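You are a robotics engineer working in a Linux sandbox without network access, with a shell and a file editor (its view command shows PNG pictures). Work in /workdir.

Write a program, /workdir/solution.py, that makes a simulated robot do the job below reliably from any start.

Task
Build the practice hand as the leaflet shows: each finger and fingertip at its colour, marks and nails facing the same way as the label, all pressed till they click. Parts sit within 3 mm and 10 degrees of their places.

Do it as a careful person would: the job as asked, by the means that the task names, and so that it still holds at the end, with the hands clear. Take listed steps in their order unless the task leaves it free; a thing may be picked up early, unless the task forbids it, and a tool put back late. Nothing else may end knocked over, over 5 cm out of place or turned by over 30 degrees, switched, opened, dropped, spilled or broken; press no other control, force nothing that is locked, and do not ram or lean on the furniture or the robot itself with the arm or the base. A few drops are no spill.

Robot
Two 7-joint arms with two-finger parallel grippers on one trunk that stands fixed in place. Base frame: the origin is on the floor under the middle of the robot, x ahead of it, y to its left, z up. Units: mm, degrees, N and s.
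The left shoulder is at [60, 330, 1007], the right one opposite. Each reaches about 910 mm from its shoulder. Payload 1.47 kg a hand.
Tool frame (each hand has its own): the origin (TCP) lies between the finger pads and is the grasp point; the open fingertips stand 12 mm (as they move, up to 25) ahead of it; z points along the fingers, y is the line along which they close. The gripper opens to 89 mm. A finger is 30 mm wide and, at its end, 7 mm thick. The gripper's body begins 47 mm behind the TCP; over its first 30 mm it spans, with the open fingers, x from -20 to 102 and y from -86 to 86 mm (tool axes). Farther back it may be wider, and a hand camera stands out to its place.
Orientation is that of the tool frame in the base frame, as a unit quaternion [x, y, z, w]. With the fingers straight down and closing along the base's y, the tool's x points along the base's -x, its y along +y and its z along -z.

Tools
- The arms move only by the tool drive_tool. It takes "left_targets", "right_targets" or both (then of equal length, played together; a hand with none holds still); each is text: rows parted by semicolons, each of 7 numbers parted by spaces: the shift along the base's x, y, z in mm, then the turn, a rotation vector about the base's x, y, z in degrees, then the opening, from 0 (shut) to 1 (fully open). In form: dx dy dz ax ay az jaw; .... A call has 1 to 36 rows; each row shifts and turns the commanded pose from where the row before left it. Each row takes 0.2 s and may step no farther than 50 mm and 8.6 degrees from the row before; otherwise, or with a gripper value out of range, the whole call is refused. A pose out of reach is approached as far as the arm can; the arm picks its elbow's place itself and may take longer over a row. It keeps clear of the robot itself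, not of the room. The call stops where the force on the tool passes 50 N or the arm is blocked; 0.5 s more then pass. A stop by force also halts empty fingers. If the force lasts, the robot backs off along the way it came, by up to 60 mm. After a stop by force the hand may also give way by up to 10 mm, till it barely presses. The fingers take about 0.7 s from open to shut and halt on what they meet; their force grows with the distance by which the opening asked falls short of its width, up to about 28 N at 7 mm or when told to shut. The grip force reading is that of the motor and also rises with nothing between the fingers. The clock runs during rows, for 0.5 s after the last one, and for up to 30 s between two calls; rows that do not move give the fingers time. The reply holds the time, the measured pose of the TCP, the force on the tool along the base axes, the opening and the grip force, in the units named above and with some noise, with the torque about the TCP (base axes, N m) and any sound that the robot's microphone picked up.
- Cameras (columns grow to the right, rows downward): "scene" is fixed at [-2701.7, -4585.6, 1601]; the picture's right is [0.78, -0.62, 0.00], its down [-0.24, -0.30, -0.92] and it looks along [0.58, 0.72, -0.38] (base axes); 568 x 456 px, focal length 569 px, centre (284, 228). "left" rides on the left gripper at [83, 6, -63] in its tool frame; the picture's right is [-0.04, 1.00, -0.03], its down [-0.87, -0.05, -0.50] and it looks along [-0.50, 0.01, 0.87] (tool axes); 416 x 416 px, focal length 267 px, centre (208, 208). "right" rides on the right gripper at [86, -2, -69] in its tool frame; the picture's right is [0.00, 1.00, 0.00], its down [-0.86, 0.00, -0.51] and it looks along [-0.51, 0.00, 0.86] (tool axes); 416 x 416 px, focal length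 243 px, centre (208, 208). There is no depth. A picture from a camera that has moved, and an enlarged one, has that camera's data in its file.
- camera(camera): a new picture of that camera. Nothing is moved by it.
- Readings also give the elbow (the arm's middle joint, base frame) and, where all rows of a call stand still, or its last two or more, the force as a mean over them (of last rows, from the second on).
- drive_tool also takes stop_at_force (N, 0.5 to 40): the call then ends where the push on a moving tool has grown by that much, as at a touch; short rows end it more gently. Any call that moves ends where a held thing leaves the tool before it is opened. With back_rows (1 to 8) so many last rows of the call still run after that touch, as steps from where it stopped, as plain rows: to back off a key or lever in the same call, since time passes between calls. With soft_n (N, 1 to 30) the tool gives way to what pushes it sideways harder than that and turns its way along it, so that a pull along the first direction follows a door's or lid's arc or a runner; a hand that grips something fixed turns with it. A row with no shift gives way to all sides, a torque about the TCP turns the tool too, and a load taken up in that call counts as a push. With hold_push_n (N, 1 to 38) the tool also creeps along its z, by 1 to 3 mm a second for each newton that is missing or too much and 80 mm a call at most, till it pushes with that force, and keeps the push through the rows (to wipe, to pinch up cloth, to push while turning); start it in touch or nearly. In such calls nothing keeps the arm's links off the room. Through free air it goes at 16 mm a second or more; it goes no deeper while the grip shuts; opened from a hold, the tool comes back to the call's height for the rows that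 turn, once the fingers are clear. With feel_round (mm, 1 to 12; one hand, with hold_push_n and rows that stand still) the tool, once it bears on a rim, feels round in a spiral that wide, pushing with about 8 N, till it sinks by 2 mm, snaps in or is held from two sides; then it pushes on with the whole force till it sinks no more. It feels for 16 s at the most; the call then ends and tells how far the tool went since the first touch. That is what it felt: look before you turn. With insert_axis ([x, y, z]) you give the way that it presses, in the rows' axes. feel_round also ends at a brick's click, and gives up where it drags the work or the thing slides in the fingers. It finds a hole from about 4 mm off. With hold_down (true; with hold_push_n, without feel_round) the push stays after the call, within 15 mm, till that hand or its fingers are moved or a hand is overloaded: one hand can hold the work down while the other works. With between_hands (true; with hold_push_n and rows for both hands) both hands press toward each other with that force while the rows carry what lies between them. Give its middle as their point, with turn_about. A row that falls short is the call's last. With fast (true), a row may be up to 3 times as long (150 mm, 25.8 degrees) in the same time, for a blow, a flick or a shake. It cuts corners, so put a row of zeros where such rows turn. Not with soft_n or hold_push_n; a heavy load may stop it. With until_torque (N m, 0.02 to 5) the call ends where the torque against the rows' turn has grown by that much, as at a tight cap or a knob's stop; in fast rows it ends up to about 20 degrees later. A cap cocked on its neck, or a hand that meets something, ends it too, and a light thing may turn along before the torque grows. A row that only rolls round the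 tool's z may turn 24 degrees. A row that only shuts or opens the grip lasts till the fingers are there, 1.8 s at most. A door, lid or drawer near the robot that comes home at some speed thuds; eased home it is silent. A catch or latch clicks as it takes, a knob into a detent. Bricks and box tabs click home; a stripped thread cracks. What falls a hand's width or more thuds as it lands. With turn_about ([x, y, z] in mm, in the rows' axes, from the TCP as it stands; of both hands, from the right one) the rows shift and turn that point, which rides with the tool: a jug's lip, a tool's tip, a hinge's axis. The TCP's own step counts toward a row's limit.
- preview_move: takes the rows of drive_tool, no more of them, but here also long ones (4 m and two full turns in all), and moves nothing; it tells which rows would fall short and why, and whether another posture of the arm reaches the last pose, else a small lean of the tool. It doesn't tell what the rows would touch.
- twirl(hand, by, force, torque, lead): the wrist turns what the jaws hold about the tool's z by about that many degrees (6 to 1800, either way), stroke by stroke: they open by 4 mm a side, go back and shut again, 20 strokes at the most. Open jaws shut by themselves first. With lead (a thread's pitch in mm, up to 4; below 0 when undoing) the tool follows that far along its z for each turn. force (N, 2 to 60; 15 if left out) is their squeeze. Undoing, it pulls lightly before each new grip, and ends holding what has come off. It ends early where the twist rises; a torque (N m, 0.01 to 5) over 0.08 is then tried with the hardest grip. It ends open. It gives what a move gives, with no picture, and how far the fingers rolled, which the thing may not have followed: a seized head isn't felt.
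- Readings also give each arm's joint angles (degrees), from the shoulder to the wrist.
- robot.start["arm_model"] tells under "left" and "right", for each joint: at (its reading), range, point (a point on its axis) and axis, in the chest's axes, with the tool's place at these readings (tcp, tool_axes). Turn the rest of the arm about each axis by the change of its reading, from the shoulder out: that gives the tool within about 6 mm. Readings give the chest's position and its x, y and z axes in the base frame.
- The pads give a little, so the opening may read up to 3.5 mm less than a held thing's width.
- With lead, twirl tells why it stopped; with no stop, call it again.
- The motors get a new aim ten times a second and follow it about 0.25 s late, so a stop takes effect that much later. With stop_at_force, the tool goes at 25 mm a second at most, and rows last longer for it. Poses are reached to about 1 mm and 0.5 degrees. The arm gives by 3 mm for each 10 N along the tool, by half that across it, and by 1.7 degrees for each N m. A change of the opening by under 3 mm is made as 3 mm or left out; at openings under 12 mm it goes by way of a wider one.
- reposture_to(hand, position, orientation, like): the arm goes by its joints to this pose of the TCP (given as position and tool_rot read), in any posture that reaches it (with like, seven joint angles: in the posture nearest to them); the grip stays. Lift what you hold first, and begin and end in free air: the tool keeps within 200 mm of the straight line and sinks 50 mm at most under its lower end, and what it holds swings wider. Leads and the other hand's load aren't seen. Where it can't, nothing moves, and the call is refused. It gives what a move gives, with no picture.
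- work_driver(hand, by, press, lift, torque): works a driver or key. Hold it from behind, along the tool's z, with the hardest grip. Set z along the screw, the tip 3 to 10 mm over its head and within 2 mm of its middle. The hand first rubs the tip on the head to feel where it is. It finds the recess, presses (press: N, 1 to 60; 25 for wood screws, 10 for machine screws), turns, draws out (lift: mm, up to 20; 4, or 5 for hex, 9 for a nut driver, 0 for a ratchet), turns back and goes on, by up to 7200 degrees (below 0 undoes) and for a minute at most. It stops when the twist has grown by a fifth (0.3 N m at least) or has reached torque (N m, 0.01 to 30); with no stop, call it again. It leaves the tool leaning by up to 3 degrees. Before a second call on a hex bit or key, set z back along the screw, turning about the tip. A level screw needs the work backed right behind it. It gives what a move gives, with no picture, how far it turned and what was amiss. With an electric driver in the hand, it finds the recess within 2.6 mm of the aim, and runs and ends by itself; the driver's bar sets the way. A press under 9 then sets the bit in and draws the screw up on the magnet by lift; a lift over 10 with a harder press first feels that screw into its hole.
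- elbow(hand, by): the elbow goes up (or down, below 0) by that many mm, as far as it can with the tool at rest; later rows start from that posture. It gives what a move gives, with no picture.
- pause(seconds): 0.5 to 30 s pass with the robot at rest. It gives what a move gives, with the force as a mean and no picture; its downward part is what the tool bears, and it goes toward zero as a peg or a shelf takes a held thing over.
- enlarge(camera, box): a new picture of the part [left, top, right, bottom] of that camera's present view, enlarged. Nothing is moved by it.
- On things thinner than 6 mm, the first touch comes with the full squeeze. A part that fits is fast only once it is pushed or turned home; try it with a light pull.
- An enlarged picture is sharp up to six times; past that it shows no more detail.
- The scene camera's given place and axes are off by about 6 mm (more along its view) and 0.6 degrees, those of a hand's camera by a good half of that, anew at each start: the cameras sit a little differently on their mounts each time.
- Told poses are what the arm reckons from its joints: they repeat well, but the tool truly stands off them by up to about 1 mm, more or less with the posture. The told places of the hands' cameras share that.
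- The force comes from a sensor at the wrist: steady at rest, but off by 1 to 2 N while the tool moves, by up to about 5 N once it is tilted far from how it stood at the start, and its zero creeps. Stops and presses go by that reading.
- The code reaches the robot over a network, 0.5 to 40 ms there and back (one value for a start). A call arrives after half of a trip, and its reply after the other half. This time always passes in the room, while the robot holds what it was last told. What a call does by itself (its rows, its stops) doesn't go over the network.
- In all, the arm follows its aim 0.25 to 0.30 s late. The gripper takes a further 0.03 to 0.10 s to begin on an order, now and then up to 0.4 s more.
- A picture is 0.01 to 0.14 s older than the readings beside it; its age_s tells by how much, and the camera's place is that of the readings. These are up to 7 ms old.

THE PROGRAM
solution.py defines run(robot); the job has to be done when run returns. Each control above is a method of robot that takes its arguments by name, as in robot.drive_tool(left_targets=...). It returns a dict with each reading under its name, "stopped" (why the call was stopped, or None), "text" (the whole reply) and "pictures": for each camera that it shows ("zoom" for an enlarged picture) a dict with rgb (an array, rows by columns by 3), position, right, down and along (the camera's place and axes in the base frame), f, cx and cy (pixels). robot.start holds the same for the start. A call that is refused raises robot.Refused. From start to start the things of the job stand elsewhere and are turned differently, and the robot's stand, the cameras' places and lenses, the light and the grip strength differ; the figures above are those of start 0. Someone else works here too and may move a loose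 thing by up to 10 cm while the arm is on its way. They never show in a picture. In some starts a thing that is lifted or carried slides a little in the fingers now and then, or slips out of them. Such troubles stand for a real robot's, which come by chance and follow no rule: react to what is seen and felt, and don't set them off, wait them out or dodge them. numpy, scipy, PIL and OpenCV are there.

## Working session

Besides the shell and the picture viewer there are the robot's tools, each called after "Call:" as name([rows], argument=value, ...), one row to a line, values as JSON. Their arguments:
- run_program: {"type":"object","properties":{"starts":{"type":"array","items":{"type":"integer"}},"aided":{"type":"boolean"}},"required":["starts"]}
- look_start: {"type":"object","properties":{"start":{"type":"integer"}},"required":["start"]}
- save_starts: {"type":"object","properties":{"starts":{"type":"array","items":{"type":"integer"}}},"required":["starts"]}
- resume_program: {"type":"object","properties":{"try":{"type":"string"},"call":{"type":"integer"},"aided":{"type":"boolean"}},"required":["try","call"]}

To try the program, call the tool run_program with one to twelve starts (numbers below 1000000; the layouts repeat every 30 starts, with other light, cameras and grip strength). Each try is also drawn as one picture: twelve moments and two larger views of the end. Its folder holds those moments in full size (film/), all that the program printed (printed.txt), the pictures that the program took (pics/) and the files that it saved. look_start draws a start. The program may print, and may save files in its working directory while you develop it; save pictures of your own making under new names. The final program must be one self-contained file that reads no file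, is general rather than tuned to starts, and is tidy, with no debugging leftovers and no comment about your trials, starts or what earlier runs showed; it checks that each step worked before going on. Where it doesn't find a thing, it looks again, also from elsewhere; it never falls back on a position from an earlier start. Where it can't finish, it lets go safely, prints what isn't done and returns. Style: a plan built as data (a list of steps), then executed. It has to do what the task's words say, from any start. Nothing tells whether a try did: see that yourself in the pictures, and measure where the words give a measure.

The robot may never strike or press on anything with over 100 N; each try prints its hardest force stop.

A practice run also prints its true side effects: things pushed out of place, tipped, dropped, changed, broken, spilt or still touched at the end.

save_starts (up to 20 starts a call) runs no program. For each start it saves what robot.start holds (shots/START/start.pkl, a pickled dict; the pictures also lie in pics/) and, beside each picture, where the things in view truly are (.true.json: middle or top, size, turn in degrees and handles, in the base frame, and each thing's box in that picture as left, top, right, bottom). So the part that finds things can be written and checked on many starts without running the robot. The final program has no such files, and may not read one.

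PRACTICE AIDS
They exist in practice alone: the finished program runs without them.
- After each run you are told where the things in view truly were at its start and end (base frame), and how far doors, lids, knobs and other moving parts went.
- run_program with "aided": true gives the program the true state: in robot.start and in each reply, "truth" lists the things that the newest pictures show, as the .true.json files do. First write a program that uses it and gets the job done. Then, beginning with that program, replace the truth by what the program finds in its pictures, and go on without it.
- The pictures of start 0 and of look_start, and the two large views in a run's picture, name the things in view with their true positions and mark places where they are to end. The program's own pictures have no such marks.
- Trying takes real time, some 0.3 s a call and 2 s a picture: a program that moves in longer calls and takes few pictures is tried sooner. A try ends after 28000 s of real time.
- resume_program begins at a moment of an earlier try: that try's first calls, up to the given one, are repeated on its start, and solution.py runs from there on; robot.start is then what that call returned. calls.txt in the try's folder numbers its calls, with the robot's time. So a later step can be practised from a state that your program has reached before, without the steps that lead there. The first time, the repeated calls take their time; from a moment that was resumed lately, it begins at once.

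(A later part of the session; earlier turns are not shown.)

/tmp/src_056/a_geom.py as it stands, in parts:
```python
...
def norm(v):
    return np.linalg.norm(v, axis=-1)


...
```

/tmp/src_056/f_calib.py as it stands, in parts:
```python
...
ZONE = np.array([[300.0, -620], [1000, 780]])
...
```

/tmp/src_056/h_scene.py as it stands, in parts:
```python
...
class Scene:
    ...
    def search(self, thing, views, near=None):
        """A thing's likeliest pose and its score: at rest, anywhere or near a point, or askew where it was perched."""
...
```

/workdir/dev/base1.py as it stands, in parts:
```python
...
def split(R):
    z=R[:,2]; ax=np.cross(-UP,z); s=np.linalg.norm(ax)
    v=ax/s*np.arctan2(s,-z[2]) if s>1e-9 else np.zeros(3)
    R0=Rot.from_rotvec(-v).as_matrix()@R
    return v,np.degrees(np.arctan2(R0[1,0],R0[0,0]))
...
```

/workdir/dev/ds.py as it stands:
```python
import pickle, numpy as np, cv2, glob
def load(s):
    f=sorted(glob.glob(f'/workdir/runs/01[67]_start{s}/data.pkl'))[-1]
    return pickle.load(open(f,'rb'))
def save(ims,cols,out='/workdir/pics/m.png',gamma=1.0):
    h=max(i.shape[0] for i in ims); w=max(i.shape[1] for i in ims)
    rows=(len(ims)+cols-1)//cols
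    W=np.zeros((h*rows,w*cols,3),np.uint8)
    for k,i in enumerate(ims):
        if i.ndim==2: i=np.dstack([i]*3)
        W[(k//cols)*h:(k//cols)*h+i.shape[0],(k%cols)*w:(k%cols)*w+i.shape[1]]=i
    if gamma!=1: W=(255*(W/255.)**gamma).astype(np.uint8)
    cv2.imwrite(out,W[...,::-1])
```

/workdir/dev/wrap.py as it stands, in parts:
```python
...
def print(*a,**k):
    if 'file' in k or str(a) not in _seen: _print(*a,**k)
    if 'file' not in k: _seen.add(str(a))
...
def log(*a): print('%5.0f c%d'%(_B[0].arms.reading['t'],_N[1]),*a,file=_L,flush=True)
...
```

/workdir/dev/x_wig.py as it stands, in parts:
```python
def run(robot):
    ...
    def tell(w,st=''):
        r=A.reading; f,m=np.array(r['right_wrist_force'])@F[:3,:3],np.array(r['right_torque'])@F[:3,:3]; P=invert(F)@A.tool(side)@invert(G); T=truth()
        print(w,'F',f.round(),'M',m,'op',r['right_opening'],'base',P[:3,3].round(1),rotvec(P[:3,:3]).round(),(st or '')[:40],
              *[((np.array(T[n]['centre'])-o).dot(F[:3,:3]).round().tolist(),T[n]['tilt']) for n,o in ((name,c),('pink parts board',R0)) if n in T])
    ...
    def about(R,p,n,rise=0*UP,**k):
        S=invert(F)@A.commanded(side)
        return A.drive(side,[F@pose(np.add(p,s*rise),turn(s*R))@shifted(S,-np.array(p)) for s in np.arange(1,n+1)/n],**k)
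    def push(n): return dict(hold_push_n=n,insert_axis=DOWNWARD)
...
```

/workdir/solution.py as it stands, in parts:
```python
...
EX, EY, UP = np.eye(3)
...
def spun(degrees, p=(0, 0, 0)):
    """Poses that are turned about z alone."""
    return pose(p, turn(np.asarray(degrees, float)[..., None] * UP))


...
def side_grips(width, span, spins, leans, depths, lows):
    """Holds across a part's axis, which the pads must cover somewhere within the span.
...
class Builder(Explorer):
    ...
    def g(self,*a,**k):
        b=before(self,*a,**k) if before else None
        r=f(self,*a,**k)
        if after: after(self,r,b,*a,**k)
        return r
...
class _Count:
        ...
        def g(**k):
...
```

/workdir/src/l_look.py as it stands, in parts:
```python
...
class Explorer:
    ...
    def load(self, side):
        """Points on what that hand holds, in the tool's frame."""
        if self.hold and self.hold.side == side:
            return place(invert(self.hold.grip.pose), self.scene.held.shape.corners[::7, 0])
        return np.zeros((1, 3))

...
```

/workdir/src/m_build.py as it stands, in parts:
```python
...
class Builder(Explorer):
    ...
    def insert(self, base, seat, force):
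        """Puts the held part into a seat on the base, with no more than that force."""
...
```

```bash
cd /workdir; cat dev/lg.sh; dev/lg.sh 056_start112 "purple tip" | cut -c1-170 | head -40; echo; dev/lg.sh 056_start117 "pink tip" | cut -c1-170 | head -40; echo; dev/lg.sh 056_start142 "red tip" | cut -c1-170 | head -30
```

```text
#!/bin/bash
# lg.sh run part
d=$(ls -d /workdir/runs/*$1 | tail -1)
sed -n "/PART $2/,/DONE $2/p" $d/log.txt | grep -v "jaw [1-9]" | sed 's/; the commanded pose.*measured one//; s/stopped in row [0-9]* ([a-z]* hand): //; s/{.beyond[^}]*}//; s/  */ /g; s/\[ /[/g' | awk '{k=$3 $4 $5 $7; if($3=="grip" && k==p) next; if($3=="grip") p=k; if($3=="next") p=""; print}' | cut -d' ' -f2- | cut -c1-170
1398 c587 PART purple tip
1398 c587 grip right w17 lean 60 twist 66 padend [6.4 0.9 4.5] total 12.9
1406 c590 see v131 purple tip 0.74 d[0.5 -3.3 -0.8] r[-0.1 -0.7 3.9] err[0 0 -1]
1406 c590 grip right w17 lean 61 twist 66 padend [6.5 0.4 4.5] total 12.9
1414 c593 feel -1.7 off [0.1 0.1 -1.7] F [-0.2 -0.2 1.5]
1416 c595 jaw 0 -> 16.8 F [-0.1 -0.1 0.9]
1416 c596 inhand v132 0.53 d[-0. 0.5 0.1] r[-0. -0.2 2. ] err[0 0 -1]
1421 c598 next spot [615. -410. 767.8] z[0 0 100] yaw-90 lean 30 twist -78 cam low
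1428 c600 inhand v133 0.53 d[-0.4 -0.1 0.2] r[-0.2 1. 0.6] err[0 1 -1]
1432 c601 feel 4.3 off [1.1 -0.1 4.3] F [0.1 -0.2 1.2]
1434 c602 feel 4.3 off [-0.7 -0.1 4.3] F [0.3 -0.1 1.1]
1437 c604 grip right w17 lean 0 twist -82 padend [0. 0. 1.5] total 3.1
1442 c608 see v134 purple tip 0.59 d[1.7 0.7 -0.1] r[0.1 -0.4 4.5] err[0 -1 -1]
1450 c611 feel -0.7 off [0.2 0.2 -0.7] F [0. -0.5 1.4]
1453 c613 jaw 0 -> 16.8 F [0.3 -0.3 1. ]
1453 c614 inhand v135 0.59 d[0.1 0.6 0.1] r[0. -0.9 -0.4] err[0 0 -1]
1458 c616 next home [616. -12.9 958.3] z[0 0 100] yaw153 lean 1 twist 124 cam low
1458 c617 ! ['heard: thud']
1458 c617 STOP None the held thing left the tool
1463 c617 push None the held thing left the tool moved [0.5 223.6 123.7] 133.5deg F [0.4 -0.3 0.9] op 0.0
1463 c617 SETBACK the purple tip is no longer in the grip
1463 c618 ! ['heard: thud']
1464 c618 SETBACK the purple tip is no longer in the grip
1464 c618 HUNT purple tip [615.9 -188.2 956.1]
1479 c625 see v138 purple tip -0.20 REJECTED d[-0.5 0.9 -0. ] r[0.7 0.3 0. ] err[320 -234 759]
1479 c625 see v138 purple tip -1.00 REJECTED None 
1479 c625 see v138 purple tip -0.20 REJECTED d[-0.5 0.9 -0. ] r[0.7 0.3 0. ] err[320 -234 759]
1498 c633 see v142 rack 0.59 d[0.3 0.2 0.1] r[0. -0.1 -0. ] err[0 -1 -1]
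1510 c639 see v145 purple tip 0.00 REJECTED d[0. 0. 0.] r[0. 0. 0.] err[319 -235 759]
1510 c639 see v145 purple tip -1.00 REJECTED None 
1510 c639 see v145 purple tip 0.00 REJECTED d[0. 0. 0.] r[0. 0. 0.] err[319 -235 759]
1525 c645 see v148 purple tip 0.00 REJECTED d[0. 0. 0.] r[0. 0. 0.] err[319 -235 759]
1525 c645 see v148 purple tip -1.00 REJECTED None 
1525 c645 see v148 purple tip 0.00 REJECTED d[0. 0. 0.] r[0. 0. 0.] err[319 -235 759]
1537 c651 see v151 purple tip -0.44 REJECTED d[-1.3 1.1 0.3] r[3. 2.4 2.1] err[320 -234 759]
1537 c651 see v151 purple tip -1.00 REJECTED None 
1537 c651 see v151 purple tip -0.44 REJECTED d[-1.3 1.1 0.3] r[3. 2.4 2.1] err[320 -234 759]
1552 c657 see v154 purple tip 0.00 REJECTED d[0. 0. 0.] r[0. 0. 0.] err[319 -235 759]
1552 c657 see v154 purple tip -1.00 REJECTED None 
1552 c657 see v154 purple tip 0.00 REJECTED d[0. 0. 0.] r[0. 0. 0.] err[319 -235 759]

1169 c495 PART pink tip
1169 c495 grip right w17 lean 60 twist -54 padend [6.5 0.1 4.5] total 9.8
1184 c500 see v112 pink tip 0.76 d[-0. -0.1 -0.7] r[0.7 1.1 -1.2] err[1 0 -2]
1184 c500 grip right w17 lean 59 twist -53 padend [6.5 0.3 4.5] total 9.8
1192 c503 feel -0.1 off [0.5 0.2 -0.1] F [0.2 0.5 0.7]
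1194 c505 jaw 0 -> 16.8 F [0.4 0.1 0.3]
1194 c506 inhand v113 0.62 d[0.5 0.3 -0. ] r[0.1 -1.5 0.9] err[1 0 -2]
1199 c508 next home [639.9 -34.7 937.3] z[0 0 100] yaw-117 lean 31 twist -142 cam low
1199 c509 REPOSTURE [-38 -30 70 133 -28 25 98] got [-38 -31 70 133 -27 25 98] [521.1, -72.7, 1037.8] 
1202 c510 ! ['heard: thud']
1202 c510 REPOSTURE [-7 -10 35 126 -14 37 76] got [-6 -10 34 126 -14 37 76] [533.5, -106.7, 1021.2] stopped (right hand): the held thing left the tool
1204 c511 ! ['heard: thud, thud, thud']
1208 c511 SETBACK the pink tip is no longer in the grip
1210 c512 SETBACK the pink tip is no longer in the grip
1210 c512 HUNT pink tip [630. -52.3 1032.1]
1225 c519 see v116 pink tip -0.43 REJECTED d[-0.9 0.1 0.4] r[2.2 2.1 0.3] err[37 447 764]
1225 c519 see v116 pink tip -0.25 REJECTED d[-10. 183.5 -169.1] r[61. 13.7 62.2] err[279 509 768]
1225 c519 see v116 pink tip -0.43 REJECTED d[-0.9 0.1 0.4] r[2.2 2.1 0.3] err[37 447 764]
1239 c526 REPOSTURE [20 27 0 77 0 76 -140] got [20 27 0 77 0 76 -140] [628.7, -121.1, 991.9] 
1243 c528 see v120 rack 0.70 d[-1.1 0.5 -0.6] r[0. 0. -0.1] err[0 1 -2]
1243 c528 see v120 stand 0.76 d[-1.6 -0.5 -0.3] r[0.1 0.1 0.1] 
1256 c534 see v123 pink tip -0.44 REJECTED d[-0.5 0.5 -0.1] r[1.7 2.5 -2.5] err[38 447 764]
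1256 c534 see v123 pink tip -1.00 REJECTED None 
1256 c534 see v123 pink tip -0.44 REJECTED d[-0.5 0.5 -0.1] r[1.7 2.5 -2.5] err[38 447 764]
1271 c540 see v126 pink tip -0.43 REJECTED d[-2.8 -1.3 -0.5] r[-6.1 8.7 1.1] err[39 448 764]
1271 c540 see v126 pink tip -1.00 REJECTED None 
1271 c540 see v126 pink tip -0.43 REJECTED d[-2.8 -1.3 -0.5] r[-6.1 8.7 1.1] err[39 448 764]
1280 c545 REPOSTURE [14 14 0 93 0 73 134] got [14 15 0 92 0 73 134] [593.8, -194.7, 1003.5] 
1285 c547 see v129 pink tip -0.45 REJECTED d[0.1 -0.2 0.1] r[-0.6 -2.1 0.7] err[38 448 763]
1285 c547 see v129 pink tip -1.00 REJECTED None 
1285 c547 see v129 pink tip -0.45 REJECTED d[0.1 -0.2 0.1] r[-0.6 -2.1 0.7] err[38 448 763]
1300 c553 see v132 pink tip 0.00 REJECTED d[0. 0. 0.] r[0. 0. 0.] err[38 447 764]
1300 c553 see v132 pink tip -1.00 REJECTED None 
1300 c553 see v132 pink tip 0.00 REJECTED d[0. 0. 0.] r[0. 0. 0.] err[38 447 764]
1300 c554 REPOSTURE [20 34 0 52 0 94 -139] got [19 34 2 52 -1 94 -138] [641.4, -115.2, 1073.2] 
1315 c560 see v135 pink tip 0.00 REJECTED d[0. 0. 0.] r[0. 0. 0.] err[38 447 764]
1315 c560 see v135 pink tip -1.00 REJECTED None 
1315 c560 see v135 pink tip 0.00 REJECTED d[0. 0. 0.] r[0. 0. 0.] err[38 447 764]
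1322 c562 REPOSTURE [16 -28 -18 105 -15 100 1] got [17 -28 -18 105 -15 100 1] [378.1, 420.5, 1194.0] 
1323 c563 REPOSTURE [-18 -3 0 88 0 95 -18] got [-17 -2 -1 88 0 95 -18] [488.0, 470.4, 1159.9] 

1279 c543 PART red tip
1279 c543 grip right w17 lean 30 twist 82 padend [1. 0. 10.] total 17.7
1287 c547 see v128 red tip -0.34 REJECTED d[-0.2 -2. 0.4] r[-4. 0.9 11. ] err[88 -193 767]
1306 c557 see v132 rack 0.69 d[-0.7 -0.2 -0.1] r[-0. -0. 0.] err[0 1 1]
1306 c557 see v132 red tip -0.42 REJECTED d[0.7 -5.6 0. ] r[-9.3 -6.3 -9. ] err[86 -193 766]
1306 c557 see v132 red tip -1.00 REJECTED None 
1306 c557 see v132 red tip -0.42 REJECTED d[0.7 -5.6 0. ] r[-9.3 -6.3 -9. ] err[86 -193 766]
1306 c557 see v132 pink tip 0.42 d[0.8 0.1 -0.4] r[0.4 -0.7 0.5] err[0 1 1]
1306 c557 HUNT red tip [576.8 -254.1 784.2]
1320 c563 see v135 red tip -0.43 REJECTED d[-0.7 -1.8 -0.3] r[-5.3 1.6 1. ] err[89 -193 767]
1320 c563 see v135 red tip -1.00 REJECTED None 
1320 c563 see v135 red tip -0.43 REJECTED d[-0.7 -1.8 -0.3] r[-5.3 1.6 1. ] err[89 -193 767]
1337 c571 see v139 rack 0.62 d[0.2 0. 0.1] r[-0.1 -0. -0.1] err[0 0 1]
1337 c571 see v139 red tip -0.46 REJECTED d[-1.5 -0.4 -1.8] r[-1.3 4.2 -0.2] err[89 -195 767]
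1337 c571 see v139 red tip -1.00 REJECTED None 
1337 c571 see v139 red tip -0.46 REJECTED d[-1.5 -0.4 -1.8] r[-1.3 4.2 -0.2] err[89 -195 767]
1337 c571 see v139 pink tip 0.48 d[-0.2 -0. 0.1] r[0.3 0.8 -2.3] err[0 1 1]
1353 c577 see v142 red tip -0.45 REJECTED d[-2.8 -0.7 0.3] r[-1. 4.9 1. ] err[89 -193 766]
1353 c577 see v142 red tip -1.00 REJECTED None 
1353 c577 see v142 red tip -0.45 REJECTED d[-2.8 -0.7 0.3] r[-1. 4.9 1. ] err[89 -193 766]
1367 c583 see v145 red tip -0.45 REJECTED d[-1.7 0.4 0.3] r[2.2 4.5 -4.3] err[89 -193 767]
1367 c583 see v145 red tip -1.00 REJECTED None 
1367 c583 see v145 red tip -0.45 REJECTED d[-1.7 0.4 0.3] r[2.2 4.5 -4.3] err[89 -193 767]
1380 c589 see v148 red tip -0.45 REJECTED d[-1. -1. -0.8] r[-1. 2.2 -3.2] err[88 -194 767]
1380 c589 see v148 red tip -1.00 REJECTED None 
1380 c589 see v148 red tip -0.45 REJECTED d[-1. -1. -0.8] r[-1. 2.2 -3.2] err[88 -194 767]
1380 c590 REPOSTURE [-19 8 29 108 11 59 -153] got [-18 8 27 108 11 59 -154] [582.0, -214.4, 983.8] 
1382 c591 REPOSTURE [12 11 0 97 0 72 -140] got [11 11 0 97 0 72 -140] [581.8, -222.8, 1007.2] 
1396 c597 see v151 red tip -0.36 REJECTED d[-0.8 0.9 1. ] r[2.9 1.8 0.7] err[89 -192 767]
1396 c597 see v151 red tip -1.00 REJECTED None 
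```

```bash
cd /workdir; dev/lg.sh 056_start142 "pink finger" | cut -c1-150 | head -70; echo; dev/lg.sh 056_start112 "pink finger" | cut -c1-150 | head -60; grep -n "thud" runs/056_start142/log.txt
```

```text
735 c302 PART pink finger
735 c302 grip right w17 lean 0 twist 121 padend [5.7 -5.7 14.9] total 15.6
745 c306 see v76 pink finger 0.65 d[-0.5 0.7 0.1] r[0. 0.2 0.1] err[1 1 1]
745 c306 grip right w17 lean 10 twist 136 padend [6.7 -3.9 23.5] total 14.4
755 c309 feel None off [0.5 -0.8 -3.6] F [-0.1 0.4 0. ]
757 c311 jaw 0 -> 17.3 F [-0.3 0.5 0. ]
757 c312 inhand v77 0.41 d[0. -0.2 -0.1] r[0.1 -0.2 -0.4] err[0 0 1]
762 c313 push 23.0 moved [-0.8 -7.5 -0.1] 12.0deg F [-8.1 5.8 22.2] op 18.1
765 c314 push 23.0 moved [-1. -9.6 -0.7] 12.4deg F [-5.1 8.9 22.4] op 18.9
767 c315 push 23.0 moved [-1. -9.4 -2.1] 12.2deg F [-2.7 10.6 22.7] op 20.0
770 c316 push 23.0 moved [-0.9 -7.8 -2.7] 12.2deg F [0.2 10.7 21.4] op 21.3
772 c317 push 17.975665191887536 moved [-1.2 -11.7 -3.2] 11.7deg F [0.7 6.6 17.6] op 21.9
774 c318 push 11.093527993572375 moved [-1.3 -7.7 -3.5] 11.8deg F [2.7 5.3 10.2] op 22.4
777 c319 push 2 moved [-0.5 -2.7 0. ] 1.8deg F [-0.2 1. 0.9] op 20.5
783 c321 ! ['heard: thud']
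783 c321 STOP 8 the force on the tool changed by as much as was asked; the commanded pose now lies on the row's line, as far along as t
796 c330 REPOSTURE [1 32 0 60 0 88 -140] got [0 32 1 60 -1 88 -140] [679.5, -324.9, 1047.3] 
806 c334 see v81 rack 0.67 d[4.2 1.9 0.3] r[0.1 0. -0.2] err[0 0 1]
806 c334 see v81 purple finger 0.61 d[-3.2 -2.5 1.1] r[-0.6 0.3 9.6] err[0 0 2]
806 c334 see v81 pink finger -0.35 REJECTED d[-0.9 4.4 2. ] r[7.4 -1. -0.2] err[92 75 37]
806 c334 see v81 pink finger 0.47 d[67.4 95.8 -13.3] r[-33.6 95.5 -81.4] err[1 0 2]
806 c334 see v81 pink tip 0.32 REJECTED d[2.5 2.4 0.2] r[0.1 0.4 1.9] err[0 0 1]
806 c334 see v81 pink tip 0.33 REJECTED d[2.6 2.5 0.1] r[0.4 0.7 -3. ] err[0 0 1]
806 c334 see v81 pink tip 0.32 d[2.5 2.4 0.2] r[0.1 0.4 1.9] err[0 0 1]
806 c334 SETBACK the rack hangs on it
816 c335 grip right w17 lean 45 twist -42 padend [-1.2 -3.9 23.1] total 9.9
823 c338 see v82 pink finger 0.67 d[-0.1 0.3 -0.7] r[0.3 0.4 0.7] err[1 0 2]
831 c341 feel -2.7 off [0.1 0.6 -2.7] F [0.1 0.2 -0.4]
834 c343 jaw 0 -> 16.5 F [-0.1 -0.5 -0.2]
834 c344 inhand v83 0.54 d[1.2 -0.6 -0.8] r[-1.5 -1.9 -4. ] err[2 1 2]
838 c346 next spot [614. -439.5 778.8] z[-50 -87 0] yaw150 lean 44 twist 74 cam high
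838 c347 REPOSTURE [32 20 -28 121 -35 36 80] got [32 19 -28 121 -35 35 80] [602.4, -348.2, 849.6] 
840 c348 REPOSTURE [2 17 0 110 0 54 43] got [3 16 0 110 0 53 42] [591.0, -308.2, 885.0] 
847 c350 inhand v84 0.46 d[0.1 0.6 -0.1] r[-0.5 0.2 -0.7] err[2 1 1]
851 c351 feel 0.5 off [-0.1 -0.1 0.5] F [-0.2 -0.5 -0.2]
854 c353 grip right w17 lean 38 twist -106 padend [-0.8 -2.6 17.3] total 10.2
864 c357 see v85 pink finger 0.48 d[5.6 -1.7 0.3] r[-0.9 0.1 40.9] err[2 1 2]
864 c357 grip right w17 lean 39 twist -105 padend [-2.3 -1.4 17.3] total 9.4
872 c360 feel -1.4 off [0. 0.2 -1.4] F [-0.8 -0.5 0.4]
874 c362 jaw 0 -> 17.6 F [-0.4 -0.1 -0.6]
874 c363 inhand v86 0.44 d[-1.1 0.5 0. ] r[-1.9 -0.5 -178.9] err[3 1 2]
879 c365 next rack [686. -347.1 787.9] z[0 0 100] yaw83 lean 53 twist -67 cam high
885 c367 see v87 rack 0.38 d[0.1 0.8 -0.2] r[0. 0. -0.3] err[0 0 0]
888 c369 inhand v88 0.53 d[-1.3 -0.1 0.4] r[-0.2 1.9 -0.4] err[1 0 1]
888 c369 refine rack d[-0.4 -0.5 0.6] r[0.2 -0.1 0. ]
893 c371 feel 10.5 off [-0.2 -0.6 10.5] F [0.3 -0.1 -0.7]
896 c372 push 6 moved [0.4 0.7 -10.5] 0.3deg F [-0.1 0.4 5.2] op 17.6
899 c373 push 3 moved [-0.4 -0.1 0.1] 0.1deg F [2.4 0.2 2. ] op 17.6
913 c381 see v90 pink finger 0.63 d[0.9 1.6 0.9] r[0.5 0.3 -179.9] err[0 1 1]
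913 c381 grip right w17 lean 0 twist 115 padend [6.9 4. 14.9] total 0.8
924 c385 see v91 pink finger 0.57 d[0.9 -0.2 -0.1] r[0. -0.6 -1.1] err[0 0 1]
932 c388 feel None off [-0. 0. 0.4] F [-0.1 0.3 -0.5]
934 c390 jaw 0 -> 17.6 F [0.1 0.2 -0.3]
934 c391 inhand v92 0.56 d[-0.4 0.1 -0.1] r[2. 1.1 -0.1] err[1 1 1]
939 c393 next home [609. 3.6 904.8] z[0 -1 100] yaw144 lean 3 twist -38 cam low
944 c395 see v93 stand 0.52 d[0.3 0.9 0. ] r[0.1 0.2 -0.1] 
947 c397 inhand v94 0.50 d[0.3 -0.4 0.1] r[-1.4 -0.5 16.9] err[0 1 1]
947 c397 refine palm d[-1.2 -0.4 0. ] r[0.1 0.6 -0.4]
947 c397 SETBACK it has shifted in the grip
950 c398 next home [608.6 3.9 905. ] z[0 0 100] yaw143 lean 1 twist -55 cam low
953 c400 see v95 stand 0.53 d[0.4 -0. -0.2] r[-0. -0.1 0.1] 
956 c402 inhand v96 0.51 d[0. 0. -0.] r[-0. 0.1 0.5] err[0 1 1]
956 c402 refine palm d[-0.1 -0.1 -0.1] r[-0. 0. -0.3]
961 c404 feel 11.3 off [0.9 -0.5 11.3] F [-0.1 -0.9 0.8]
964 c405 push 10 moved [-0.6 0.3 -8.8] 0.7deg F [-0.8 -0.9 9.7] op 17.3
967 c406 push 16 moved [-0.3 -0.2 -0.3] 0.6deg F [-2.1 -0.8 16.4] op 17.3
967 c407 ! ['heard: snap']
970 c407 push 25 moved [0.6 0.1 -1.5] 1.4deg F [-0.2 -0.9 24.8] op 17.3
973 c408 push 3 moved [0.4 -0.1 0. ] 1.0deg F [2. 1.1 2.2] op 17.3
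976 c410 DONE pink finger

774 c323 PART pink finger
774 c323 grip right w17 lean 10 twist 132 padend [6.7 -3.9 23.5] total 17.5
783 c326 see v78 pink finger 0.53 d[0.2 -0.2 0.2] r[0.1 0.4 3.3] err[0 0 -1]
792 c329 feel None off [-0.6 -0.1 -3.3] F [0.4 0.2 1.2]
795 c331 jaw 0 -> 17.2 F [1.5 0.4 1.1]
795 c332 inhand v79 0.32 d[0.4 -0.3 -0.3] r[-0.1 -0.2 -0.2] err[-1 -1 -1]
800 c333 push 23.0 moved [-0.4 -7.5 0.2] 12.1deg F [-8.8 5.9 22.8] op 18.0
802 c334 push 23.0 moved [-1.1 -9.7 -0.6] 12.5deg F [-6.9 8.5 24.1] op 18.8
805 c335 push 23.0 moved [-1. -9.3 -1.9] 12.4deg F [-2.7 10.3 22.5] op 19.6
807 c336 push 23.0 moved [-1. -7.9 -2.9] 12.2deg F [1.5 12.6 21.6] op 20.8
809 c337 push 17.78425651232484 moved [-1.4 -12.8 -2.8] 11.7deg F [0.9 6.5 17.6] op 21.6
812 c338 push 11.0 moved [-1.2 -7.6 -3.8] 11.9deg F [1.6 5.3 9.6] op 22.4
815 c339 push 2 moved [-0.1 -2.9 0.4] 2.2deg F [0. 1. 1.8] op 20.4
820 c341 STOP 8 the force on the tool changed by as much as was asked; the commanded pose now lies on the row's line, as far along as t
844 c353 see v83 rack 0.65 d[0.7 1.9 -0.7] r[-0. -0.1 -0.5] err[1 -1 -1]
844 c353 see v83 purple finger 0.45 d[-1.3 -2.2 0.1] r[-0.2 0.1 0.8] err[0 0 0]
844 c353 see v83 pink finger 0.40 d[-0.5 0. -1.6] r[0.3 0.9 3.4] err[0 -1 0]
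844 c353 see v83 pink tip 0.39 REJECTED d[0.5 1.2 -0.6] r[-2. 0.2 3. ] err[1 0 -2]
844 c353 see v83 pink tip 0.39 REJECTED d[0.6 1.1 -0.8] r[-2. 0.4 0.4] err[1 0 -2]
844 c353 see v83 pink tip 0.39 d[0.5 1.2 -0.6] r[-2. 0.2 3. ] err[1 0 -2]
844 c353 SETBACK the rack hangs on it
852 c354 grip right w17 lean 2 twist 124 padend [5.7 -5.7 14.9] total 11.7
864 c358 see v84 pink finger 0.54 d[0.7 -0.1 0. ] r[0.1 -0.2 -4.4] err[-1 -1 0]
872 c361 feel None off [0.2 -0. -0.5] F [0.6 -0.1 0.9]
874 c363 jaw 0 -> 17.6 F [0.9 0. 0.9]
874 c364 inhand v85 0.34 d[0.4 -0.3 -0.2] r[-0.1 -0.2 0.3] err[-1 0 0]
879 c365 push 23.0 moved [1.1 -12.9 -1.7] 12.3deg F [-5.5 -1. 21.1] op 17.6
882 c366 push 23.0 moved [-1.9 -13. -5.3] 12.4deg F [-5.5 -2. 21.3] op 17.6
884 c367 push 23.0 moved [-1.8 -9.3 -6. ] 12.1deg F [-7.7 -2.8 22.1] op 17.6
886 c368 push 23.0 moved [-0.8 -4.8 -4. ] 11.9deg F [-4.1 -2.1 21.2] op 18.0
888 c369 push 17.825071961652878 moved [-1.3 -4.3 -4.4] 11.5deg F [-2.1 -2. 14.7] op 19.2
890 c370 push 11.0 moved [-1.7 -3.8 -6.6] 12.0deg F [-1.1 -2.6 6. ] op 17.6
893 c371 push 2 moved [-1.3 1.2 0.1] 0.1deg F [0.6 0. 1.4] op 17.6
902 c373 next home [597.6 -2.6 903. ] z[-1 1 100] yaw151 lean 1 twist 89 cam low
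906 c375 see v86 stand 0.47 d[-1.7 0.4 -0.4] r[-0. 0.1 0.1] 
910 c377 inhand v87 0.31 d[-1.4 0.3 3. ] r[0.4 3.4 -5.4] err[0 0 -1]
910 c377 refine palm d[0.4 -0.3 -0.1] r[-0.3 0.5 0.1]
915 c379 feel 11.7 off [-0. 0.2 11.7] F [0.4 -0.1 1.4]
918 c380 push 10 moved [-0.4 0.1 -0.1] 0.4deg F [0.5 -0.1 8.6] op 17.2
935 c381 push 10 moved [-8.2 6.7 -0.7] 4.0deg F [2.7 0.5 8.4] op 17.2
938 c382 push 10 moved [1.2 0. 0.1] 1.1deg F [0.1 -1.2 10.2] op 17.2
938 c383 see v88 stand 0.35 d[2.5 0.1 0.1] r[-0. 0. 2.7] 
940 c384 SETBACK it would not go in
942 c385 next home [595.2 -3.8 903.2] z[-1 0 100] yaw154 lean 3 twist 97 cam high
945 c387 see v89 stand 0.42 d[0.4 -0.4 0.1] r[-0. 0.1 -0.8] 
948 c389 inhand v90 0.40 d[-3.8 1.6 1.9] r[4.6 12.1 -6.4] err[1 0 -1]
948 c389 refine palm d[0.1 -0.6 0.2] r[-0.2 0.1 -0.3]
948 c389 SETBACK it has shifted in the grip
951 c390 next home [595.1 -2.3 903.5] z[-1 0 100] yaw153 lean 16 twist 103 cam high
954 c392 see v91 stand 0.49 d[-0.2 -0.1 0.1] r[-0. 0.1 0.4] 
957 c394 inhand v92 0.43 d[0.1 0.2 0.3] r[0.3 0.2 -0.5] err[0 0 -1]
957 c394 refine palm d[0.8 -0.3 -0. ] r[-0.1 -0.2 -0.7]
964 c396 feel 1.7 off [0.2 -0.5 1.7] F [0.5 -0.3 2. ]
967 c397 push 16 moved [0.1 0.1 -0.3] 0.6deg F [-1.6 -1.4 16.7] op 17.2
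967 c398 ! ['heard: snap']
970 c398 push 25 moved [-0.2 -0.1 -1.2] 0.6deg F [0. -1.6 25.4] op 17.2
974 c399 push 3 moved [0. -0.2 0. ] 0.0deg F [1.9 1.5 4. ] op 17.2
977 c401 DONE pink finger
225:  783 c321    ! ['heard: thud']
```

```bash
cd /workdir; cat > /tmp/t_tr.py <<'EOF'
import pickle,glob,sys
run,name=sys.argv[1:3]; last=None
for f in sorted(glob.glob(f'/workdir/runs/{run}/v*.pkl')):
    d=pickle.load(open(f,'rb')); t=d['truth'].get(name)
    if t and (last is None or max(abs(a-b) for a,b in zip(t['centre'],last))>3): last=t['centre']; print(f[-8:],d.get('state',{}).get('call'),last,t.get('tilt'))
EOF
python3 /tmp/t_tr.py 056_start142 "red fingertip"; grep -c . runs/056_start142/log.txt; grep -h "PUSHED" runs/056_start112/log.txt; python3 /tmp/t_tr.py 056_start112 "practice hand stand"; sed -n '/^50[5-9] /p;/^51[01] /p' runs/056_start117/trace.txt; grep -c UNWIND runs/056_*/log.txt
```

```text
v001.pkl None [576.0, -254.0, 783.0] 90
v078.pkl 327 [488.0, -61.0, 17.0] 90
483
  173 c54  PUSHED stand [-41.3 -15.    0. ] [-31.9 -26.8   0.3]
  215 c70  PUSHED stand [-10.4   6.    0. ] [-13.3   8.2   0.4]
  251 c85  PUSHED stand [-3.8  1.4  0. ] [-5.7  2.5  0.2]
v001.pkl None [679.0, -3.0, 792.0] 0
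v015.pkl 50 [648.0, -30.0, 792.0] 0
v018.pkl 66 [634.0, -22.0, 792.0] 0
v021.pkl 81 [628.0, -19.0, 792.0] 0
505 drive right [513.6, -135.2, 794.9] [-72 -57 110 138 -41  10 126] [0.4, 0.1, 0.3] 16.8
507 drive right [513.4, -135.2, 801.6] [-71 -56 109 138 -42  11 125] [0.3, 0.2, 0.3] 16.8
508 drive right [513.5, -135.0, 831.9] [-68 -51 105 139 -42  14 121] [0.5, 0.6, -0.1] 16.8
509 repos right [521.1, -72.7, 1037.8] [-38 -31  70 133 -27  25  98] [0.3, 0.4, 0.1] 16.8
510 repos right [533.5, -106.7, 1021.2] [ -6 -10  34 126 -14  37  76] [0.5, 0.2, -0.1] 0.0
511 drive right [630.0, -52.3, 1032.1] [ -7  16  31  98  18  46 127] [0.3, 0.1, -0.1] 0.0
runs/056_start110/log.txt:0
runs/056_start111/log.txt:0
runs/056_start112/log.txt:0
runs/056_start113/log.txt:1
runs/056_start114/log.txt:0
runs/056_start115/log.txt:0
runs/056_start116/log.txt:1
runs/056_start117/log.txt:1
runs/056_start118/log.txt:0
runs/056_start119/log.txt:1
runs/056_start142/log.txt:0
runs/056_start148/log.txt:0
```

```bash
cd /workdir; cat > dev/t_drops.py <<'EOF'
import re,glob,numpy as np,pickle
TN={'palm':'plastic palm','red finger':'plastic thumb','yellow finger':'plastic index finger','teal finger':'plastic long finger','purple finger':'plastic ring finger','pink finger':'plastic little finger',**{c+' tip':c+' fingertip' for c in 'red yellow teal pink purple'.split()}}
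import sys; sys.path.insert(0,'dev')
from lib import ZONE
R=[]
for d in sorted(glob.glob('runs/0[3-9]*')):
    try: L=open(d+'/log.txt').read().splitlines()
    except: continue
    for i,l in enumerate(L):
        m=re.search(r'HUNT (\w+ ?\w*) \[([^\]]*)\]',l)
        if m and 'no longer' in L[i-1]:
            name=m[1].strip(); p=np.array(m[2].split(),float)
            v=[re.search(r'see v(\d+)',x) for x in L[i:i+12]]; v=[int(x[1]) for x in v if x]
            try:
                D=pickle.load(open(f'{d}/v{v[0]:03d}.pkl','rb')); st=D['state']; a,b,c=st['inland']
                inl=lambda q: a+(b-a)*(q[0]-ZONE[0][0])/100+(c-a)*(q[1]-ZONE[0][1])/100
                q=None
                for k in range(v[0]-2,v[0]+25):
                    t=pickle.load(open(f'{d}/v{k:03d}.pkl','rb'))['truth'].get(TN[name])
                    if t: q=np.array(t['centre']); break
                R.append((round(p[2]-st['table']),name,d[5:],'inland %.0f'%inl(p),'went %.0f'%np.linalg.norm((q-p)[:2]) if q is not None else '?','FLOOR' if q is not None and q[2]<500 else ''))
            except Exception as e: R.append((round(p[2]-760),name,d[5:],'?'))
for r in sorted(R): print(*r)
print(len(glob.glob('runs/0[3-9]*/log.txt')))
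EOF
python3 dev/t_drops.py
```

```text
43 red tip 056_start117 inland 49 went 39 
51 teal tip 050_start86 inland 213 went 56 
54 pink tip 049_start59 inland 184 went 463 FLOOR
57 yellow tip 034_start47 inland 120 went 29 
59 teal tip 031_start64 inland 213 went 16 
62 purple tip 056_start111 inland 116 went 19 
62 yellow finger 056_start142 inland 115 went 15 
63 yellow tip 040_start135 inland 118 went 55 
66 pink tip 031_start69 inland 214 went 43 
67 pink tip 049_start50 inland 108 went 25 
68 teal tip 038_start70 inland 114 went 85 
68 yellow finger 037_start91 inland 167 went 38 
69 yellow tip 038_start70 inland 157 went 9 
70 palm 035_start91 inland 161 went 127 
70 pink finger 050_start85 inland 171 went 251 
70 pink tip 056_start110 inland 116 went 34 
72 teal tip 035_start90 inland 151 went 47 
73 purple tip 040_start156 inland 127 went 77 
73 teal tip 034_start46 inland 115 went 3 
73 yellow finger 037_start47 inland 134 went 64 
74 purple tip 035_start106 inland 123 went 67 
75 yellow finger 038_start105 inland 48 went 15 
79 palm 036_start64 inland 155 went 31 
81 red finger 031_start64 inland 197 went 15 
83 palm 056_start111 inland 49 went 7 
89 red finger 056_start142 inland 188 went 19 
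90 red finger 037_start104 inland 108 went 251 
90 yellow tip 038_start93 inland 136 went 76 
94 yellow finger 049_start58 inland 249 went 104 
95 red finger 037_start92 inland 161 went 76 
98 yellow finger 034_start68 inland 162 went 107 
99 pink finger 039_start127 inland 192 went 7 
100 red finger 037_start92 inland 167 went 116 
102 purple tip 050_start85 inland 167 went 56 
105 pink tip 034_start68 inland 97 went 28 
112 yellow finger 056_start115 inland 168 went 20 
114 purple finger 040_start137 inland 206 went 47 
124 purple finger 040_start137 inland 195 went 11 
130 yellow finger 037_start92 inland 169 went 9 
138 red finger 039_start127 inland 187 went 141 
138 yellow finger 034_start43 inland 122 went 12 
141 red tip 035_start90 inland 234 went 19 
142 yellow finger 037_start106 inland 165 went 76 
145 purple finger 037_start47 inland 215 went 91 
145 purple tip 039_start129 inland 96 went 36 
148 red finger 050_start85 inland 200 went 45 
152 teal tip 038_start77 inland 187 went 62 
152 yellow tip 039_start122 inland 137 went 148 
156 purple tip 038_start73 inland 124 went 79 
160 purple finger 037_start92 inland 153 went 92 
164 red tip 034_start46 inland 97 went 159 
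165 pink finger 050_start82 inland 53 went 751 FLOOR
172 red finger 049_start59 inland 137 went 32 
181 teal finger 035_start107 inland 163 went 31 
185 teal finger 035_start106 inland 170 went 109 
188 purple tip 056_start112 inland 100 went 320 FLOOR
195 yellow finger 038_start77 inland 151 went 84 
201 yellow tip 038_start70 inland 126 went 97 
207 purple tip 050_start85 inland 126 went 70 
213 pink finger 034_start68 inland 154 went 18 
213 pink finger 050_start86 inland 182 went 46 
217 red tip 037_start104 inland 120 went 54 
218 purple finger 035_start101 inland 146 went 18 
218 yellow tip 040_start133 inland 143 went 260 
240 pink finger 050_start82 inland 94 went 145 
270 pink tip 056_start117 inland 145 went 555 FLOOR
289 teal tip 050_start86 inland 137 went 63 
125
```

```bash
cd /workdir; sed -i 's/    print(name,.twist.*$//' dev/x_wig.py; sed -i "s/,'M',m,'op'/,'op'/" dev/x_wig.py; cat src/[a-l]*.py dev/x_wig.py > solution.py; cat >> solution.py <<'EOF'
def GRIPS(L): return [g for g in side_grips(17,(0,L),[150],[10],[7],[21]) if (spun(90)@g.pose)[1,0]<0]
def SEQ(A,side,about,push,tell,G,F,L):
    for a,p,lead in ((14,23,5),(14,23,4),(14,23,2),(10,22,1),(8,20,0),(6,18,0),(0,18,0),(6,18,0)):
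        tell('tilt',about(a*EY,(9,0,0),10,rise=lead*EX,**push(p)))
EOF
```

```text
(no output)
```

Call:
run_program(starts=[112,142], aided=true)

```text
start 112: the program ran to its end; ended at 68 s after 38 calls; force stops 0; side effects: ph right is still touched; ph little is still touched; picture: runs/057_start112/film.png
truly, at the start (base frame, mm): practice hand stand middle [679.0, -3.0, 792.0], turned 144.0 degrees; plastic palm middle [729.0, 217.0, 791.0], turned 60.0 degrees; plastic thumb middle [659.0, -216.0, 783.0], turned -16.0 degrees; plastic index finger middle [779.0, -203.0, 777.0], turned 125.0 degrees; plastic long finger middle [684.0, -345.0, 816.0], turned -97.0 degrees; plastic ring finger middle [703.0, -196.0, 813.0], turned 85.0 degrees; plastic little finger middle [696.0, -246.0, 806.0], turned 173.0 degrees; red fingertip middle [576.0, -254.0, 783.0], turned -179.0 degrees; yellow fingertip middle [633.0, -383.0, 777.0], turned -100.0 degrees; teal fingertip middle [581.0, -170.0, 783.0], turned -118.0 degrees; purple fingertip middle [591.0, -136.0, 783.0], turned -5.0 degrees; pink fingertip middle [617.0, -236.0, 792.0], turned -97.0 degrees; pink parts board middle [657.0, -241.0, 778.0], turned -97.0 degrees
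truly, at the end (base frame, mm): practice hand stand middle [679.0, -3.0, 792.0], turned 144.0 degrees; plastic palm middle [729.0, 217.0, 791.0], turned 60.0 degrees; plastic thumb middle [659.0, -218.0, 783.0], turned -16.0 degrees; plastic index finger middle [779.0, -203.0, 777.0], turned 125.0 degrees; plastic long finger middle [560.0, -389.0, 809.0], turned -98.0 degrees; plastic ring finger middle [703.0, -198.0, 813.0], turned 85.0 degrees; plastic little finger middle [691.0, -280.0, 801.0], turned 180.0 degrees; red fingertip middle [576.0, -256.0, 783.0], turned -179.0 degrees; teal fingertip middle [582.0, -172.0, 783.0], turned -118.0 degrees; purple fingertip middle [592.0, -137.0, 783.0], turned -5.0 degrees; pink fingertip middle [617.0, -237.0, 792.0], turned -97.0 degrees; pink parts board middle [657.0, -242.0, 778.0], turned -97.0 degrees; cotton pad middle [836.0, -359.0, 772.0], its own corners [[809.0, -327.0, 771.0], [804.0, -376.0, 771.0], [863.0, -391.0, 772.0], [868.0, -341.0, 772.0]], 100% lying open; cotton pad middle [827.0, -427.0, 772.0], its own corners [[795.0, -400.0, 771.0], [799.0, -450.0, 771.0], [859.0, -454.0, 771.0], [856.0, -404.0, 771.0]], 100% lying open; gel brush middle [820.0, -142.0, 773.0], turned -100.0 degrees; gel brush middle [853.0, -146.0, 773.0], turned -96.0 degrees
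gripped F [1. 1. 0.] op 17.2 base [-0.3 -0.5 -0.2] [ 0. -0.  0.]  ([0.0, 0.0, 0.0], 0) ([0.0, -1.0, 0.0], 0)
tilt F [ -4. -10.  23.] op 18.4 base [-3.8  0.5 -0.5] [ 1. 14.  1.]  ([2.0, 0.0, 0.0], 6) ([0.0, 0.0, 0.0], 0)
tilt F [-10.  -5.  21.] op 19.6 base [-4.8  0.5  1.8] [ 1. 28.  2.]  ([7.0, 1.0, 1.0], 16) ([0.0, 0.0, 0.0], 0)
tilt F [-13.  -2.  23.] op 20.4 base [-4.1  0.1  5.2] [ 1. 43.  2.]  ([12.0, 0.0, 1.0], 27) ([1.0, 0.0, 0.0], 0)
tilt F [-12.  -1.  21.] op 19.6 base [-1.1 -0.3  7.5] [ 1. 53.  2.]  ([17.0, 0.0, 1.0], 38) ([1.0, 0.0, 0.0], 0)
tilt F [-8. -1. 20.] op 18.4 base [ 3.8 -0.6  8.7] [ 1. 60.  2.]  ([22.0, -0.0, -1.0], 51) ([1.0, 0.0, 0.0], 0)
tilt F [-2.  1. 13.] op 17.6 base [13.2  2.5  3.6] [ 1. 67.  0.]  ([30.0, 2.0, -5.0], 76) ([1.0, 0.0, 0.0], 0)
tilt F [-0.  2. 17.] op 17.6 base [14.7  3.4  2.7] [ 1. 67.  0.]  ([32.0, 2.0, -6.0], 77) ([1.0, 0.0, 0.0], 0)
tilt F [ 1.  1. 18.] op 17.2 base [15.8  3.1  6. ] [ 1. 73.  0.]  ([33.0, 1.0, -5.0], 82) ([1.0, 0.0, 0.0], 0)
eased F [-0. -0.  1.] op 17.2 base [16.5  0.6  5.5] [ 0. 72. -0.]  ([34.0, -1.0, -5.0], 82) ([1.0, 0.0, 0.0], 0)
lift F [-0. -0.  0.] op 17.2 base [16.1  0.9 13. ] [ 0. 72. -0.]  ([34.0, -1.0, 2.0], 82) ([1.0, 0.0, 0.0], 0)

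start 142: the program ran to its end; ended at 67 s after 38 calls; force stops 0; side effects: ph right is still touched; ph little is still touched; picture: runs/057_start142/film.png
truly, at the start (base frame, mm): practice hand stand middle [679.0, -3.0, 792.0], turned 144.0 degrees; plastic palm middle [729.0, 217.0, 791.0], turned 60.0 degrees; plastic thumb middle [659.0, -216.0, 783.0], turned -16.0 degrees; plastic index finger middle [779.0, -203.0, 777.0], turned 125.0 degrees; plastic long finger middle [684.0, -345.0, 816.0], turned -97.0 degrees; plastic ring finger middle [703.0, -196.0, 813.0], turned 85.0 degrees; plastic little finger middle [696.0, -246.0, 806.0], turned 173.0 degrees; red fingertip middle [576.0, -254.0, 783.0], turned -179.0 degrees; yellow fingertip middle [633.0, -383.0, 777.0], turned -100.0 degrees; teal fingertip middle [581.0, -170.0, 783.0], turned -118.0 degrees; purple fingertip middle [591.0, -136.0, 783.0], turned -5.0 degrees; pink fingertip middle [617.0, -236.0, 792.0], turned -97.0 degrees; pink parts board middle [657.0, -241.0, 778.0], turned -97.0 degrees; cotton pad middle [836.0, -359.0, 772.0], its own corners [[809.0, -327.0, 771.0], [804.0, -376.0, 771.0], [863.0, -391.0, 772.0], [868.0, -341.0, 772.0]], 100% lying open; cotton pad middle [827.0, -427.0, 772.0], its own corners [[795.0, -400.0, 771.0], [799.0, -450.0, 771.0], [859.0, -454.0, 771.0], [856.0, -404.0, 771.0]], 100% lying open; instrument tray middle [752.0, -590.0, 784.0], turned -50.0 degrees
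truly, at the end (base frame, mm): practice hand stand middle [679.0, -3.0, 792.0], turned 144.0 degrees; plastic palm middle [729.0, 217.0, 791.0], turned 60.0 degrees; plastic thumb middle [659.0, -219.0, 783.0], turned -16.0 degrees; plastic index finger middle [779.0, -203.0, 777.0], turned 125.0 degrees; plastic long finger middle [559.0, -390.0, 809.0], turned -97.0 degrees; plastic ring finger middle [703.0, -198.0, 813.0], turned 85.0 degrees; plastic little finger middle [691.0, -282.0, 801.0], turned 179.0 degrees; red fingertip middle [576.0, -256.0, 783.0], turned -179.0 degrees; teal fingertip middle [581.0, -172.0, 783.0], turned -119.0 degrees; purple fingertip middle [592.0, -138.0, 783.0], turned -5.0 degrees; pink fingertip middle [616.0, -238.0, 792.0], turned -97.0 degrees; pink parts board middle [657.0, -243.0, 778.0], turned -97.0 degrees; cotton pad middle [836.0, -359.0, 772.0], its own corners [[809.0, -327.0, 771.0], [804.0, -376.0, 771.0], [863.0, -391.0, 772.0], [868.0, -341.0, 772.0]], 100% lying open; cotton pad middle [827.0, -427.0, 772.0], its own corners [[795.0, -400.0, 771.0], [799.0, -450.0, 771.0], [859.0, -454.0, 771.0], [856.0, -404.0, 771.0]], 100% lying open; gel brush middle [820.0, -142.0, 773.0], turned -100.0 degrees; gel brush middle [853.0, -146.0, 773.0], turned -96.0 degrees
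gripped F [-0.  0.  0.] op 17.3 base [-0.5 -0.8  0.5] [-0. -0. -0.]  ([0.0, 0.0, 0.0], 0) ([0.0, -1.0, 0.0], 0)
tilt F [ -4. -11.  23.] op 18.4 base [-3.8  0.1  0.6] [ 1. 14.  1.]  ([3.0, 0.0, 0.0], 6) ([0.0, -1.0, 0.0], 0)
tilt F [-11.  -7.  24.] op 19.2 base [-4.   0.4  2.6] [ 1. 28.  1.]  ([8.0, -0.0, 1.0], 17) ([1.0, 0.0, 0.0], 0)
tilt F [-13.  -3.  23.] op 20.0 base [-3.1  0.1  5.8] [ 1. 42.  2.]  ([13.0, 1.0, 1.0], 29) ([1.0, 0.0, 0.0], 0)
tilt F [-12.   0.  21.] op 19.7 base [ 0.2 -0.3  8.1] [ 0. 53.  2.]  ([19.0, 0.0, 0.0], 40) ([2.0, 0.0, 0.0], 0)
tilt F [-9.  0. 19.] op 18.1 base [ 5.4 -0.9  8.9] [ 0. 60.  2.]  ([24.0, -0.0, -1.0], 53) ([2.0, 0.0, 0.0], 0)
tilt F [-1. -1. 19.] op 17.6 base [14.2  2.3  5.3] [ 1. 67.  1.]  ([32.0, 1.0, -5.0], 75) ([2.0, 0.0, 0.0], 0)
tilt F [-1.  2. 17.] op 17.6 base [15.1  3.3  4.6] [ 1. 67.  1.]  ([33.0, 1.0, -6.0], 76) ([2.0, 0.0, 0.0], 0)
tilt F [ 2.  1. 18.] op 17.3 base [16.8  3.   7.2] [ 1. 72.  0.]  ([35.0, 1.0, -5.0], 82) ([2.0, 0.0, 0.0], 0)
eased F [1. 1. 2.] op 17.3 base [17.7  0.2  6.8] [ 0. 72.  0.]  ([36.0, -2.0, -5.0], 81) ([2.0, 0.0, 0.0], 0)
lift F [ 1. -0.  0.] op 17.3 base [17.1  0.1 13.6] [-0. 72. -0.]  ([35.0, -2.0, 2.0], 81) ([2.0, 0.0, 0.0], 0)
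```

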